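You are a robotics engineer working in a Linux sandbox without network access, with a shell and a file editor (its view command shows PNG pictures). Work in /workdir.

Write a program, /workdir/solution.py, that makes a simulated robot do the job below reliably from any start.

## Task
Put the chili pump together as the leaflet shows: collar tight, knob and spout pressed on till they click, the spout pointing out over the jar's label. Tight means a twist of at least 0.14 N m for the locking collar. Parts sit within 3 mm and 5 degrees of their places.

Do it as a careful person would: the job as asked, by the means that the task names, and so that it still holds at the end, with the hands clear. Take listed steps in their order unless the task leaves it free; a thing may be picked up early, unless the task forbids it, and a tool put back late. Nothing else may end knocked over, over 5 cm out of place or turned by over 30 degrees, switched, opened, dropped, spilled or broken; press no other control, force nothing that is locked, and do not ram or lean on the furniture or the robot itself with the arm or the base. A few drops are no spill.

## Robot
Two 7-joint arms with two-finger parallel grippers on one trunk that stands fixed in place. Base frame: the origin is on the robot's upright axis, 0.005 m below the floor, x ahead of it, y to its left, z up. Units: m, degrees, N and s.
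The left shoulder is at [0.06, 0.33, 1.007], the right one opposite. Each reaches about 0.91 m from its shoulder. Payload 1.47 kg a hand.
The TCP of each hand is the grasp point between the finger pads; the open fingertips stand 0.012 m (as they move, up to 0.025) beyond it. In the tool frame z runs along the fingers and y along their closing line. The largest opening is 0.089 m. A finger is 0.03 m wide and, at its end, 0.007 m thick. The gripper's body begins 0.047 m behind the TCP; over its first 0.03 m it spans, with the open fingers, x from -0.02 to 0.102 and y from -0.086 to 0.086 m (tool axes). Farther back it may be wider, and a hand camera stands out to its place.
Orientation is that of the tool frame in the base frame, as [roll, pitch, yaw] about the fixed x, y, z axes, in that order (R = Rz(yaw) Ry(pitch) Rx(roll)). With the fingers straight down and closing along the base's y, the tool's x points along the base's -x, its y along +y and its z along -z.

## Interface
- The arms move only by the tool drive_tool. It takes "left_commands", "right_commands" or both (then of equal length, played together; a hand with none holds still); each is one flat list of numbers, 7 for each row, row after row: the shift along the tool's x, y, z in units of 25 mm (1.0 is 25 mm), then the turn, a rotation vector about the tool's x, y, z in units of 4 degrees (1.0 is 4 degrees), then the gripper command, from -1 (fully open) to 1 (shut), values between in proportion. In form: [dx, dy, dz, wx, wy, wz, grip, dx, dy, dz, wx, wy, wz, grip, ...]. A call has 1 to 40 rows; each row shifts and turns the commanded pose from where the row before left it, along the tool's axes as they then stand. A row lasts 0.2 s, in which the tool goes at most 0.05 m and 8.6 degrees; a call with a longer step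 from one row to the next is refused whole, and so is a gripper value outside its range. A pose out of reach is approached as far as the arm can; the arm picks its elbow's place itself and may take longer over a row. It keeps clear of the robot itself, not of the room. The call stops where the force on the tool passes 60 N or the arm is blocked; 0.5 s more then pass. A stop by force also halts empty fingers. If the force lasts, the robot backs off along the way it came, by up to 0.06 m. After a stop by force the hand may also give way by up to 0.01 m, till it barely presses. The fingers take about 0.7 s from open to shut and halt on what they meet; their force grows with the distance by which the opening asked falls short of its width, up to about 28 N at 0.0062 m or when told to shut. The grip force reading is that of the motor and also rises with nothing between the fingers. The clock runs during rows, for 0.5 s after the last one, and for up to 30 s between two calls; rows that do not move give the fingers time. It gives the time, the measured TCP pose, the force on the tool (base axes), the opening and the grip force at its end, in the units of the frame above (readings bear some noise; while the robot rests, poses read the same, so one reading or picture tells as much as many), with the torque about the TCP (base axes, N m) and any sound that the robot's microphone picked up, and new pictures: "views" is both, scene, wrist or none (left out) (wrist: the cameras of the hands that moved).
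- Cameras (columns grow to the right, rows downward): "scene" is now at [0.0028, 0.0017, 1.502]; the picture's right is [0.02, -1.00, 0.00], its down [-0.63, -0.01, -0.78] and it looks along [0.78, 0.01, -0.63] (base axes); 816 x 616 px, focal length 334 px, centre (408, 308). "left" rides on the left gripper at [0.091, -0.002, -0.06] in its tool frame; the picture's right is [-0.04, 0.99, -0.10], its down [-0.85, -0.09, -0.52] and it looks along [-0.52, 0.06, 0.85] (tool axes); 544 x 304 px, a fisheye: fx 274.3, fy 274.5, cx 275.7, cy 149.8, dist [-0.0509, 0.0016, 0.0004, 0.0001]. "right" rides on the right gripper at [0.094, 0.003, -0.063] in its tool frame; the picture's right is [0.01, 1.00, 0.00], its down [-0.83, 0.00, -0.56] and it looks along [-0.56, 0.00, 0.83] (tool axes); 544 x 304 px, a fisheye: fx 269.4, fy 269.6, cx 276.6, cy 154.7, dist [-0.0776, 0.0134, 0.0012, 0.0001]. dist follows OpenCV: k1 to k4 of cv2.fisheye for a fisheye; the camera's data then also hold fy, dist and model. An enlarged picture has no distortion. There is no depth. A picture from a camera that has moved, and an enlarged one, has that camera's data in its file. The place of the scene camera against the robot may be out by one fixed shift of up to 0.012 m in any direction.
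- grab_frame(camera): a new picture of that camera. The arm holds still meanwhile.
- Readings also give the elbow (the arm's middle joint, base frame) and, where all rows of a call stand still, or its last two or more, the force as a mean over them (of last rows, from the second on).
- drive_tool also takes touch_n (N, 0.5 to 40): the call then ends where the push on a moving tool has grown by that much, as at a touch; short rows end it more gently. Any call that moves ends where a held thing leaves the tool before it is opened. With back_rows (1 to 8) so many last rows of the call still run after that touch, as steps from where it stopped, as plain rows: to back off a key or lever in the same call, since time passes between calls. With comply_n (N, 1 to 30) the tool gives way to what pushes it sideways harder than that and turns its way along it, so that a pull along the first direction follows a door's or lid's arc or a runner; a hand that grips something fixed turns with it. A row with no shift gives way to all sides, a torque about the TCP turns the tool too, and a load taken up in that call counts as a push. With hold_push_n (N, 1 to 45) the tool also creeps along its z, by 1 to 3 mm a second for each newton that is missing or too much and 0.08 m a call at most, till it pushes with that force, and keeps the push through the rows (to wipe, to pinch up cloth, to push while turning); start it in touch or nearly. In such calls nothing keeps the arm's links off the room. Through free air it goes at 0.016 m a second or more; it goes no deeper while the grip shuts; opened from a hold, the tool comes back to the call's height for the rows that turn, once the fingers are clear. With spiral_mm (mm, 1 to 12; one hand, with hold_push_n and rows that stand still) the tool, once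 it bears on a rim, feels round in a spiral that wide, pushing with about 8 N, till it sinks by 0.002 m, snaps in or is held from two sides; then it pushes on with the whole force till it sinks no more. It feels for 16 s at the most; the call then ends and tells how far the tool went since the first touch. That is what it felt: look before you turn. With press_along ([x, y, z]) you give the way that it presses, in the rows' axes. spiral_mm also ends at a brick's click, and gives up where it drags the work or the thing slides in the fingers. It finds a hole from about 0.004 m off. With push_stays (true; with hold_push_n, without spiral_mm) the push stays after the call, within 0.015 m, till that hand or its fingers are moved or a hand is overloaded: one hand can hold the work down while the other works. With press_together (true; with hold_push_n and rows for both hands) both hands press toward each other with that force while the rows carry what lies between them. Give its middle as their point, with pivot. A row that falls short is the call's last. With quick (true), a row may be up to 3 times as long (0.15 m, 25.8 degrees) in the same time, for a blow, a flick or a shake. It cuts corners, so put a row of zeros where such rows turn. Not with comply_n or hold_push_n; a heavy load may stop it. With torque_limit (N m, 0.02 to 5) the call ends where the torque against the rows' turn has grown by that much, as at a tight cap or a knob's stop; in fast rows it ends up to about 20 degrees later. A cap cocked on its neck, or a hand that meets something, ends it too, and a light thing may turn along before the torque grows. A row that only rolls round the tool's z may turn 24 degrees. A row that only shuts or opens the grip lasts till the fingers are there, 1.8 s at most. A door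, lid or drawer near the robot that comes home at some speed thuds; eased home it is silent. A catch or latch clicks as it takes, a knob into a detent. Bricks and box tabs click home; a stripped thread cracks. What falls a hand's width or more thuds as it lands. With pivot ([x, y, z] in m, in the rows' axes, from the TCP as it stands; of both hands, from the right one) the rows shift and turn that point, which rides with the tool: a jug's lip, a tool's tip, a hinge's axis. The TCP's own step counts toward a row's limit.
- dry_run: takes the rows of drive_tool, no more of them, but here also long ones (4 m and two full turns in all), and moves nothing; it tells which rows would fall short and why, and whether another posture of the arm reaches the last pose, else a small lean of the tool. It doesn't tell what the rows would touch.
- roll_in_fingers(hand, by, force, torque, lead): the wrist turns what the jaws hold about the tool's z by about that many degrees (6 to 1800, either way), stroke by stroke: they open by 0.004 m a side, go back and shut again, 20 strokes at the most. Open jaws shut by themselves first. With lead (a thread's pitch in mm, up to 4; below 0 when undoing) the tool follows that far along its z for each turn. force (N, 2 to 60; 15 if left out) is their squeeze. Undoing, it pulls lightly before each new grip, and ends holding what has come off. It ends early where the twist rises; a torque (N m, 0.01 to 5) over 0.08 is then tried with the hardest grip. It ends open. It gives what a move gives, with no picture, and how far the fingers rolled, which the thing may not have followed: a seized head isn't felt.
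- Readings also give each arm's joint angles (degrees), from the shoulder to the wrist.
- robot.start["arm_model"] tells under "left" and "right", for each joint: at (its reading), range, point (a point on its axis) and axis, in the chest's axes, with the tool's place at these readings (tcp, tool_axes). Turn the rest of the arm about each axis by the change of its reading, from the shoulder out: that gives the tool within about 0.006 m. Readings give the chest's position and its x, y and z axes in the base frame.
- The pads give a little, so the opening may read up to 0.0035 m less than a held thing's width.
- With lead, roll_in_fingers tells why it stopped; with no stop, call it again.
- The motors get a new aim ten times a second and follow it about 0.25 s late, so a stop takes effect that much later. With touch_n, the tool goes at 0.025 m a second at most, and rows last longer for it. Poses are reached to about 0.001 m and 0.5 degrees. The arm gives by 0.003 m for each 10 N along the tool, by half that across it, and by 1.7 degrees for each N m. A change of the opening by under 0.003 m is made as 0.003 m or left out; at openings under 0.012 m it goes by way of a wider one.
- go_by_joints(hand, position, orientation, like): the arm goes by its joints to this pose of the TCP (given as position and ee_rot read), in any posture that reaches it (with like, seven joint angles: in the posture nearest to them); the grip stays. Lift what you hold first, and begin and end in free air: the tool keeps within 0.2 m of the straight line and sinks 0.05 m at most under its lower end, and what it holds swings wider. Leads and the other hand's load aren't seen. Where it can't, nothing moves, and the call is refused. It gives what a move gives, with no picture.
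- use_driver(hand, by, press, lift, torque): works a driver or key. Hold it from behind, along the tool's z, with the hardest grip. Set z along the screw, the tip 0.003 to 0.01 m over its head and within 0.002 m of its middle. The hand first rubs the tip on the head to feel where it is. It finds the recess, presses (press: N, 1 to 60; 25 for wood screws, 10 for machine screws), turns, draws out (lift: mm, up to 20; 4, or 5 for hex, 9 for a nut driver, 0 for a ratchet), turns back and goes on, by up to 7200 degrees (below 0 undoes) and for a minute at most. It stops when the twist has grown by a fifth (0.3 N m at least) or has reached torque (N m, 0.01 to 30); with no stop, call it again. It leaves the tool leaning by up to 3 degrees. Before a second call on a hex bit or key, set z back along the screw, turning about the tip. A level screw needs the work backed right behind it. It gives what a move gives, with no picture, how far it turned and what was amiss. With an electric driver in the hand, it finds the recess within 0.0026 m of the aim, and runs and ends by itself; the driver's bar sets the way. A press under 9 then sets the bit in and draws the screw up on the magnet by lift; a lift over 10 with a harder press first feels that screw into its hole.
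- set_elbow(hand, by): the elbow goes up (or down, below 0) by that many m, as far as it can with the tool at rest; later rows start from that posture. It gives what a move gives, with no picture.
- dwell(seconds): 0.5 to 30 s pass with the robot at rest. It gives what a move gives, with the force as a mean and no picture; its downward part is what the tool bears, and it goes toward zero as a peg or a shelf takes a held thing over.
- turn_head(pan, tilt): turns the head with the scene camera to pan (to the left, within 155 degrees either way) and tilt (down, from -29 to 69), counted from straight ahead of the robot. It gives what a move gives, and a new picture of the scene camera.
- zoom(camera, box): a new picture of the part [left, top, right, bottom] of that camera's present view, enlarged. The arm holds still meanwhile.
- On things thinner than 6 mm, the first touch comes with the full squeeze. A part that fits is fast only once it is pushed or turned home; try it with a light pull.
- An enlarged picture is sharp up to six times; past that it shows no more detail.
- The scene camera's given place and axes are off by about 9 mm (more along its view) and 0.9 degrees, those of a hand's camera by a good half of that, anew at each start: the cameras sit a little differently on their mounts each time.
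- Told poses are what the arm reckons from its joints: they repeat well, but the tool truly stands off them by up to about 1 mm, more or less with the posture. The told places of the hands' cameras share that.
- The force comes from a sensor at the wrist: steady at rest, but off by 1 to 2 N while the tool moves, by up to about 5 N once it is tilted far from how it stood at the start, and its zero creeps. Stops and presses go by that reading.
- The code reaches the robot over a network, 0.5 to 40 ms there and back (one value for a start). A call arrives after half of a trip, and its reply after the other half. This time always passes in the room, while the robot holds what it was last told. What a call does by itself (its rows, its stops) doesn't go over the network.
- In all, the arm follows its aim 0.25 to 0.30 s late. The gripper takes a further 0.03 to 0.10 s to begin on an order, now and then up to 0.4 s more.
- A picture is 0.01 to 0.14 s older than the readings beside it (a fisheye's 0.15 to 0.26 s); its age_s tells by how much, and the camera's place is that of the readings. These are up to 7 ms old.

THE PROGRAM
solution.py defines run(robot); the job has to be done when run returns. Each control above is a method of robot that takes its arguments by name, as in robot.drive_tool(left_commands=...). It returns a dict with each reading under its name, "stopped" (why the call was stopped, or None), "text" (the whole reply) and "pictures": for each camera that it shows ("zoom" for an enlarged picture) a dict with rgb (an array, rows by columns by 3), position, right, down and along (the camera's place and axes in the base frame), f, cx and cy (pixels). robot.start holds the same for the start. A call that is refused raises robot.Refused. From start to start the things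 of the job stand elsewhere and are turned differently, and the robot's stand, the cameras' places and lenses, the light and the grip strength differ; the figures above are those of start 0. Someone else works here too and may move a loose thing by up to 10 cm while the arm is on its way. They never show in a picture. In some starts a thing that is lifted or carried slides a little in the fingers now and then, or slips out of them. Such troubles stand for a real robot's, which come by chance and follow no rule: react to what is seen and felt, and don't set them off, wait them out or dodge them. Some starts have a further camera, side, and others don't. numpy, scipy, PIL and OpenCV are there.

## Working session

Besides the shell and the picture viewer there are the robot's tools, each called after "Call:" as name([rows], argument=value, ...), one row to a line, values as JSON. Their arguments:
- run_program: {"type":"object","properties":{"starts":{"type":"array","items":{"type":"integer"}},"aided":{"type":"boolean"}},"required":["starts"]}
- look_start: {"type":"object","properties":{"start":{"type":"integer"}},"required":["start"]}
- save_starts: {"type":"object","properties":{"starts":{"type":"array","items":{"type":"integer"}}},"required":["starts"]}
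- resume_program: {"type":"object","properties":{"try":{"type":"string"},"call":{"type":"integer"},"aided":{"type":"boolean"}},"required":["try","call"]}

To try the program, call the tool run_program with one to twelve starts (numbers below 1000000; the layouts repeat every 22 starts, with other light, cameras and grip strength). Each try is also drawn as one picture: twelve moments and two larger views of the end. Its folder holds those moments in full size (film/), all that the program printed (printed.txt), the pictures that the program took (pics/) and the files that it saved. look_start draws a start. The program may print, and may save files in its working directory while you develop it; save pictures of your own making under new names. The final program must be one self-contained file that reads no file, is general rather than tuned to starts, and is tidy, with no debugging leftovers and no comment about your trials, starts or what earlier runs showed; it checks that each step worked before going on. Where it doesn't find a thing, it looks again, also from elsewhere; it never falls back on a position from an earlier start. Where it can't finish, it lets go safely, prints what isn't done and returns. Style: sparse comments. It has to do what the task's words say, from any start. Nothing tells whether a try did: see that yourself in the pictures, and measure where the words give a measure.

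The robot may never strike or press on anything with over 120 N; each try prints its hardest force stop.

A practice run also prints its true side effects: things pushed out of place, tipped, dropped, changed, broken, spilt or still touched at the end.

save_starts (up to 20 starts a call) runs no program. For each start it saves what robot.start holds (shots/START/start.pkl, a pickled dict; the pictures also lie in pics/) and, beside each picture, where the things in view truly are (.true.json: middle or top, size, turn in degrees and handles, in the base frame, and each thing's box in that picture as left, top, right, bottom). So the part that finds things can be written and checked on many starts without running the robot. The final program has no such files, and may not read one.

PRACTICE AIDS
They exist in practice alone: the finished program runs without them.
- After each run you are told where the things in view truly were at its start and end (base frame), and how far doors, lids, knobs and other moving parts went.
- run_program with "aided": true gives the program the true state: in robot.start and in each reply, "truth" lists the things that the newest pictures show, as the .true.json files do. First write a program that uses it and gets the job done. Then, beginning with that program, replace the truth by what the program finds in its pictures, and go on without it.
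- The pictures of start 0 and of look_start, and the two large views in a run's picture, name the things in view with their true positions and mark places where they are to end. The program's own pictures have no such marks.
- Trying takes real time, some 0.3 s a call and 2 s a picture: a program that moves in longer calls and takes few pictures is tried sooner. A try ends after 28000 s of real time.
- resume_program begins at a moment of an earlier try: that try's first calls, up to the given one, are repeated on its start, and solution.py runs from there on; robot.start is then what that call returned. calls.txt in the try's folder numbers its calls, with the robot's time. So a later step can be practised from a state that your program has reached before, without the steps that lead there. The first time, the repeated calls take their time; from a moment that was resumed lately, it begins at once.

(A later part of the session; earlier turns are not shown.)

```bash
cd /workdir/dev && cat replay.py t3.py t4.py rec.py; cat ../src/c_fit.py ../src/d_search.py
```

```text
from lib import *
import time
class Replay:
    class Refused(Exception): pass
    def __init__(s,k):
        s.R=R=pickle.load(open(f'/workdir/rec/{k}.pkl','rb')); s.start=dict(R['state'],pictures=R['lenses'])
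        s.pics=sorted([(n,dict(p,rgb=cv2.imdecode(p['rgb'],1))) for n,p in R['pics']],key=lambda x:x[1]['f']); s.n=0
    def grab_frame(s,camera): return dict(text='',pictures={camera:[p for n,p in s.pics if n=='scene'][0]})
    def zoom(s,camera,box):
        L=s.R['lenses'][camera]; l,t,r,b=box; s.n+=1
        c=(np.array([(l,t),(r,t),(r,b),(l,b)],float)-[L['cx'],L['cy']])/[L['f'],L.get('fy',L['f'])]
        if 'dist' in L: c=cv2.fisheye.undistortPoints(c[None],np.eye(3),np.array(L['dist'],float))[0]; size=np.array([544,544])
        else: size=np.array([816,616])
        f=(size/np.ptp(c,axis=0)).min(); cc=size/2-f*(c.min(0)+c.max(0))/2; out=np.zeros((size[1],size[0],3),np.uint8)
        for n,p in s.pics:
            if n!=camera: continue
            k=f/p['f']; im=cv2.GaussianBlur(p['rgb'],(0,0),.35/k) if k<.7 else p['rgb']
            M=np.array([[k,0,cc[0]-.5-k*(p['cx']-.5)],[0,k,cc[1]-.5-k*(p['cy']-.5)]])
            w=cv2.warpAffine(im,M,tuple(map(int,size)),flags=cv2.INTER_CUBIC,borderMode=cv2.BORDER_REPLICATE); m=cv2.warpAffine((im.max(2)>0).astype(np.uint8),M,tuple(map(int,size)),flags=0)>0
            out[m]=w[m]; last=p
        return dict(text='',pictures={'zoom':dict(last,rgb=out,f=f,cx=cc[0],cy=cc[1])})
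def job(k):
    r=Replay(k); J=Job(r); J.rig.mounts=r.R['mounts']; J.rig.corrections=dict(r.R['corrections']); J.world.things['board']=make('board',r.R['board']); J.T=r.R['truth']; J.r=r
    J.peek=lambda p:None; J.watch=lambda p:None
    return J
from replay import *
ims=[]
for k in [k for k in range(22) if k!=20]:
    J=job(k); t0=time.time(); ok=J.eyes.match_cameras(); W=J.world
    print(k,ok,W.table[:,2].round(2),end="; ")
    v=J.rig.overview(); im=v.rgb.copy()
    sp=W.ground(W.things['board'].at,1.2,.01); sp=sp[inside(W.table,sp)<-.008]
    for p in v.project(sp)[0]: cv2.circle(im,tuple(p.astype(int).tolist()),2,(0,255,0),-1)
    ims.append(im[:400])
grid(ims,5,w=330)
from replay import *
ks=[int(a) for a in sys.argv[1:]] or [k for k in range(22) if k!=20]
def one(k):
    J=job(k); t0=time.time(); J.eyes.match_cameras(); W=J.world; sc={}; chk=J.eyes.check
    def check(t):
        r=chk(t); sc.setdefault(t.name,[]).append('%.2f'%r); return r
    J.eyes.check=check; J.survey(); out=f'{k:2} {time.time()-t0:3.0f}s lv{(W.level-J.T["jar"]["foot_top_z"][0])*1000:4.1f}'
    for n in ('body','jar','leaflet','plunger','collar','knob','spout'):
        t=W.things.get(n); e=''
        if t and n in J.T: p=t.point(t.shape.points); e='%.0f'%(1000*min(norm((p.min(0)+p.max(0))/2-J.T[n]['centre']),norm(t.middle-J.T[n]['centre'])))
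        out+=f" | {n[:2]} {'/'.join(s[1:] for s in sc.get(n,[]))} {e if t else 'NONE'}"
    pickle.dump(dict(things={n:t.pose for n,t in W.things.items()},level=W.level,table=W.table,room=W.room,fitted=[]),open(f'../rec/w{k}.pkl','wb'))
    v=J.rig.zoom('scene',W.things['board'].at+(.12,.2,.03),.36); draw(v,W.besides()).save(f'../view/s{k}.png'); return out
import multiprocessing as mp
cv2.setNumThreads(1)
with mp.Pool(2) as P:
    for o in P.imap(one,ks): print(o,flush=True)
grid([Image.open(f'../view/s{k}.png').crop((0,60,816,560)) for k in ks],4 if len(ks)>6 else 2,w=480 if len(ks)>6 else 816)
def survey(self):
    rig = self.rig; pics = []
    call0 = rig.call
    def rc(control, **k):
        r = call0(control, **k); p = dict(r['pictures']['zoom' if control == 'zoom' else k['camera']]); p['rgb'] = cv2.imencode('.jpg', p['rgb'], [1, 97])[1]; pics.append((k['camera'], p)); return r
    rig.call = rc
    b = self.world.things['board']
    rig.overview(); rig.shoot(b.at * [1, .5, 1] + (.12, 0, .05), .45); rig.shoot(b.at, .25)
    T = dict(_D['truth'])
    rig.shoot(np.array(T['jar']['centre']), .14); rig.shoot(np.array(T['body']['centre']), .14)
    for n in ('plunger', 'collar', 'knob', 'spout'):
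        if n in _D['truth']: rig.shoot(np.array(_D['truth'][n]['centre']), .07)
    st = {k: v for k, v in rig.state.items() if k != 'pictures'}
    _p.dump(dict(pics=pics, state=st, corrections=rig.corrections, mounts=rig.mounts, lenses=rig.lenses, board=b.pose, truth=_D['truth']), open('rec.pkl', 'wb'))
    for a in rig.arms: _log(a.name, a.posture(rig.tool(a))[0], rig.reading(a, 'elbow'), np.round(a.posture(rig.tool(a))[2:], 2), rig.reading(a, 'joint angles'))
    return True
Eyes.match_cameras = survey
def run(robot):
    Job(robot).prepare()


# ---------------------------------------------------------------- fitting shapes to pictures

class View:
    """A picture without distortion. Views from one stand share a camera, whose pose may be refined."""

    def __init__(self, picture, camera):
        self.rgb = np.ascontiguousarray(picture['rgb'])
        self.f = picture['f']
        self.centre = np.array([picture['cx'], picture['cy']]) - 0.5
        self.size = np.array(self.rgb.shape[1::-1])
        self.camera = camera
        self.screens = []  # the robot's own parts that may be in the way
        self.marks = []  # things whose place is known for sure
        self.blurs = {}

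    def blurred(self, sigma):
        if sigma not in self.blurs:
            self.blurs[sigma] = cv2.GaussianBlur(np.sqrt(self.rgb.astype(np.float32) + 10) * 22, (0, 0), sigma)
        return self.blurs[sigma]

    def project(self, points):
        p = (np.asarray(points) - self.camera.at) @ self.camera.pose[:3, :3]
        depth = np.maximum(p[..., 2], 1e-4)
        return p[..., :2] / depth[..., None] * self.f + self.centre, depth

    def rays(self, pixels):
        flat = (np.asarray(pixels) - self.centre) / self.f
        return np.concatenate([flat, np.ones_like(flat[..., :1])], -1) @ self.camera.pose[:3, :3].T

    def on_level(self, pixels, z):
        rays = self.rays(pixels)
        return self.camera.at + rays * ((z - self.camera.at[2]) / np.minimum(rays[..., 2], -1e-3))[..., None]

    def holds(self, pixels, margin=3):
        return ((pixels > margin) & (pixels < self.size - 1 - margin)).all(-1)

    def sample(self, image, pixels):
        count = pixels.size // 2
        maps = np.resize(pixels.astype(np.float32), (count // 256 + 1, 256, 2))
        got = cv2.remap(image, maps, None, cv2.INTER_LINEAR, borderMode=cv2.BORDER_REPLICATE)
        return got.reshape(-1, *image.shape[2:])[:count].reshape(pixels.shape[:-1] + image.shape[2:])

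    def visible(self, points, things):
        points = points[self.holds(self.project(points)[0])]
        for thing in [*things, *self.screens]:
            points = points[~thing.hides(points, self.camera.at, -0.0002)]
        return points

    def trace(self, thing, others=()):
        """The thing's visible edge points: their numbers, places, pixels, picture normals and depths."""
        eye = apply(inv(thing.pose), self.camera.at)
        local = thing.shape.outline(eye)
        points = thing.point(local)
        pixels, depth = self.project(points)
        along = self.project(points + 1e-4 * thing.shape.edges[:, 3:6] @ thing.pose[:3, :3].T)[0] - pixels
        keep = np.flatnonzero(self.holds(pixels) & (norm(along) > 0.25e-4 * self.f / depth))
        keep = keep[~thing.shape.hides(local[keep], eye, -0.0003)]
        for other in [*others, *self.screens]:
            if other.name != thing.name and len(keep):
                keep = keep[~other.hides(points[keep], self.camera.at, -0.0002)]
        return keep, points[keep], pixels[keep], unit(along[keep])[:, ::-1] * [1, -1], depth[keep]

    def edges_near(self, pixels, normals, reach):
        """The four strongest edges that cross each normal within reach: offsets (pixels) and strengths."""
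        step = 1 if reach < 16 else 2 if reach < 48 else 4
        ticks = np.arange(-int(reach / step) - 3, int(reach / step) + 4) * step
        along = normals[:, None, None, ::-1] * [1, -1] * (np.arange(-2, 3) * 1.5 * step)[:, None, None]
        grid = pixels[:, None, None] + along + normals[:, None, None] * ticks[:, None]
        strip = self.sample(self.blurred(0.7 * step), grid)
        across = norm(strip[:, :, 2:].mean(1) - strip[:, :, :-2].mean(1))
        askew = norm(strip[:, 3:, 1:-1].mean(1) - strip[:, :2, 1:-1].mean(1)) / 2.25
        left, mid, right = across[:, :-2], across[:, 1:-1], across[:, 2:]
        strength = mid ** 2 / (mid ** 2 + 8 ** 2) * (1 + mid / (mid + 60)) / 1.5
        strength *= (mid > left) & (mid >= right) & (mid > 3)
        strength *= np.exp(-(askew[:, 1:-1] / (0.45 * mid + 0.5)) ** 2)
        place = ticks[2:-2] + step * 0.5 * (right - left) / np.maximum(2 * mid - left - right, 1e-6)
        best = np.argsort(-strength, axis=1)[:, :4]
        strength = np.take_along_axis(strength, best, 1)
        return np.take_along_axis(place, best, 1) * (strength > 0), strength

    def support(self, thing, others=()):
        """How many edge points of the thing should show, and how many of them do."""
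        _, _, pixels, normals, depth = self.trace(thing, others)
        if not len(pixels):
            return np.zeros(2)
        tolerance = 0.8 + 0.0004 * self.f / np.median(depth)
        place, strength = self.edges_near(pixels, normals, tolerance + 2)
        return np.array([len(pixels), np.minimum((strength * (np.abs(place) < tolerance)).max(1) / 0.35, 1).sum()])


def agreement(thing, views, others=()):
    expected, met = sum(view.support(thing, others) for view in views)
    return met / (expected + 8)


def fit(things, views, reaches=(0.008, 0.004, 0.002, 0.001), others=()):
    """Moves things and cameras, as far as their doubts allow, till the outlines lie on the pictures' edges."""
    free = list(things) + list({id(view.camera): view.camera for view in views}.values())
    column = {id(item): 6 * k for k, item in enumerate(free)}
    priors = [item.pose for item in free]
    stiffness = block_diag(*[item.stiffness() for item in free])
    for reach in reaches:
        rows = []
        for view, thing in [(view, thing) for view in views for thing in [*things, *view.marks]]:
            _, points, pixels, normals, depth = view.trace(thing, [*things, *others])
            if len(points) < 6:
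                continue
            scale = view.f / np.median(depth)
            place, strength = view.edges_near(pixels, normals, reach * scale + 1.5)
            slant = ((pixels - view.centre) * normals).sum(1) / view.f
            slope = np.c_[normals, -slant] @ view.camera.pose[:3, :3].T * (view.f / depth)[:, None]
            jacobian = np.zeros((len(points), 6 * len(free)))
            for item, sign in ((thing, 1), (view.camera, -1)):
                if id(item) in column:
                    k = column[id(item)]
                    jacobian[:, k:k + 6] = sign * np.c_[slope, np.cross(points - item.at, slope)]
            rows.append((jacobian, place, strength, np.full(len(points), scale)))
        if not rows:
            return
        jacobian, place, strength, scale = (np.concatenate(part) for part in zip(*rows))
        drift = np.concatenate([offset(item.pose, prior) for item, prior in zip(free, priors)])
        step = np.zeros_like(drift)
        for share in (0.7, 0.7, 0.5, 0.5, 0.35, 0.35, 0.25, 0.25):
            width = (reach * scale + 1.5) * share
            likely = strength * np.exp(-0.5 * ((place - (jacobian @ step)[:, None]) / width[:, None]) ** 2)
            total = likely.sum(1)
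            target = (likely * place).sum(1) / (total + 1e-9)
            weight = total / (total + 0.25) / (2 * width) ** 2
            step = np.linalg.solve(jacobian.T @ (jacobian * weight[:, None]) + stiffness,
                                   jacobian.T @ (weight * target) - stiffness @ drift)
        for k, item in enumerate(free):
            item.pose = nudged(item.pose, step[6 * k:6 * k + 6])


# ---------------------------------------------------------------- searching pictures

def edge_maps(view, spread):
    """For eight directions, stacked: how near each pixel is to an edge of that direction."""
    image = view.blurred(max(0.8, round(spread / 4, 1)))
    dx, dy = cv2.Sobel(image, -1, 1, 0), cv2.Sobel(image, -1, 0, 1)
    xx, yy, xy = (dx * dx).sum(-1), (dy * dy).sum(-1), (dx * dy).sum(-1)
    size, direction = np.sqrt(xx + yy), 0.5 * np.arctan2(2 * xy, xx - yy)
    floor = max(2.5 * np.percentile(size, 35), 8)
    thin = cv2.Canny(dx.astype(np.int16), dy.astype(np.int16), 0.5 * floor, floor, L2gradient=True) > 0
    strength = thin * size ** 2 / (size ** 2 + floor ** 2)
    maps = []
    for k in range(8):
        near = (strength * (np.abs(np.cos(direction - k * np.pi / 8)) > 0.945)).astype(np.float32)
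        for i in range(int(np.ceil(spread))):
            near = np.maximum(near, cv2.dilate(near, None) * np.float32(1 - 0.6 / spread))
        maps.append(near)
    return np.vstack([np.pad((maps[k] - 0.4 * maps[k - 4])[1:-1, 1:-1], 1) for k in range(8)])


def match(view, maps, thing, moves):
    """How well the thing's outline meets edges after each of these shifts."""
    if len(moves) > 20000:
        return np.concatenate([match(view, maps, thing, half) for half in np.array_split(moves, 2)])
    _, points, _, normals, _ = view.trace(thing)
    if len(points) < 12:
        return np.zeros(len(moves))
    some = slice(None, None, 1 + len(points) // 110)
    layer = np.round(np.arctan2(normals[some, 1], normals[some, 0]) / np.pi * 8) % 8 * view.size[1]
    axes = view.camera.pose[:3, :3] * [view.f, view.f, 1]
    x, y, z = (np.add.outer(a, b, dtype=np.float32)
               for a, b in zip((moves @ axes).T, ((points[some] - view.camera.at) @ axes).T))
    rows = np.clip(y / z + np.float32(view.centre[1]), 0, int(view.size[1]) - 1) + layer.astype(np.float32)
    return cv2.remap(maps, x / z + np.float32(view.centre[0]), rows, cv2.INTER_NEAREST).mean(1)


def best_shift(pairs, span, step):
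    """The one shift that best lays each thing's outline on the edges in its view."""
    moves = np.array(list(itertools.product(np.arange(-span, span + step / 2, step), repeat=3)))
    total = 0
    for view, thing in pairs:
        spread = np.clip(1.5 * step * view.f / norm(thing.at - view.camera.at), 2, 20)
        total += match(view, edge_maps(view, spread), thing, moves)
    return moves[np.argmax(total)]


def resting(shape, T):
    """The turned shape with its middle over the origin and its lowest point at height zero."""
    return shift(*-apply(T, shape.middle)[:2], -apply(T, shape.points)[:, 2].min()) @ T


def search_step(shape):
    return 0.002 + 0.035 * shape.radius


def search(view, name, tilts, spots, count=8):
    """The likeliest poses of a thing that rests at one of the spots, tilted in one of these ways."""
    if not len(spots):
        return []
    shape, step = SHAPES[name], search_step(SHAPES[name])
    scale = view.f / np.median(view.project(spots)[1])
    maps = edge_maps(view, np.clip(1.1 * step * scale, 2, 14))
    busy = cv2.blur(maps.reshape(8, -1, view.size[0]).max(0), (int(1.5 * shape.radius * scale) + 1,) * 2)
    spots = spots[view.sample(busy, view.project(spots + 0.4 * shape.radius * UP)[0]) > 0.15]
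    groups = np.unique(np.floor(spots[:, :2] * scale / view.f / 0.2), axis=0, return_inverse=True)[1].ravel()
    found = []
    for tilt in tilts:
        is_round = name in ROUND and abs(tilt[2, 2]) > 0.99
        turns = 1 if is_round else 2 * round(0.55 * np.pi * shape.radius / step)
        for yaw in np.linspace(0, 360, turns, endpoint=False)[:turns // 2 if name == 'jar' else None]:
            stance = resting(shape, turn('z', yaw) @ tilt)
            for near in (spots[groups == group] for group in np.unique(groups)):
                scores = match(view, maps, Thing(name, shape, shift(*near.mean(0)) @ stance), near - near.mean(0))
                for _ in range(4 if is_round else 1):
                    best = scores.argmax()
                    found.append((scores[best], shift(*near[best]) @ stance))
                    scores = scores * (norm(near - near[best]) > 0.012)
    kept = []
    for score, T in sorted(found, key=lambda item: -item[0])[:40 * count]:
        if len(kept) < count and score > 0.1 and all(gap(name, T, other) > 3 * step for other in kept):
            kept.append(T)
    return kept


def gap(name, A, B):
    """How far the ends of a thing lie apart in two poses."""
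    ends = np.array([(0, 0, 1), (0, 0, -1)] + ([] if name in ROUND else [(0, 1, 0), (0, -1, 0)]))
    ends = SHAPES[name].middle * (UP if name in ROUND else 1) + 0.8 * SHAPES[name].radius * ends
    return norm(apply(A, ends) - apply(B, ends)).max()


def colours(view, white):
    """Masks of the blue, the red and the dark pixels."""
    r, g, b = (cv2.blur(view.rgb, (3, 3)) / white + 0.05).transpose(2, 0, 1)
    blue, red = b > 1.4 * r, r > 1.7 * g
    return {'blue': blue, 'red': red, 'dark': (np.maximum(r, b) < 0.75) & ~red}
```

```bash
cd /workdir/dev && sed -i 's/ims.append(im\[:400\])/cv2.putText(im,str(k),(420,140),0,1.2,(255,255,0),3); ims.append(im[100:480,408:])/; s/grid(ims,5,w=330)/grid(ims,6,w=300)/; s/,2,(0,255,0)/,1,(0,255,0)/' t3.py && python t3.py >/dev/null
```

```text
(no output)
```

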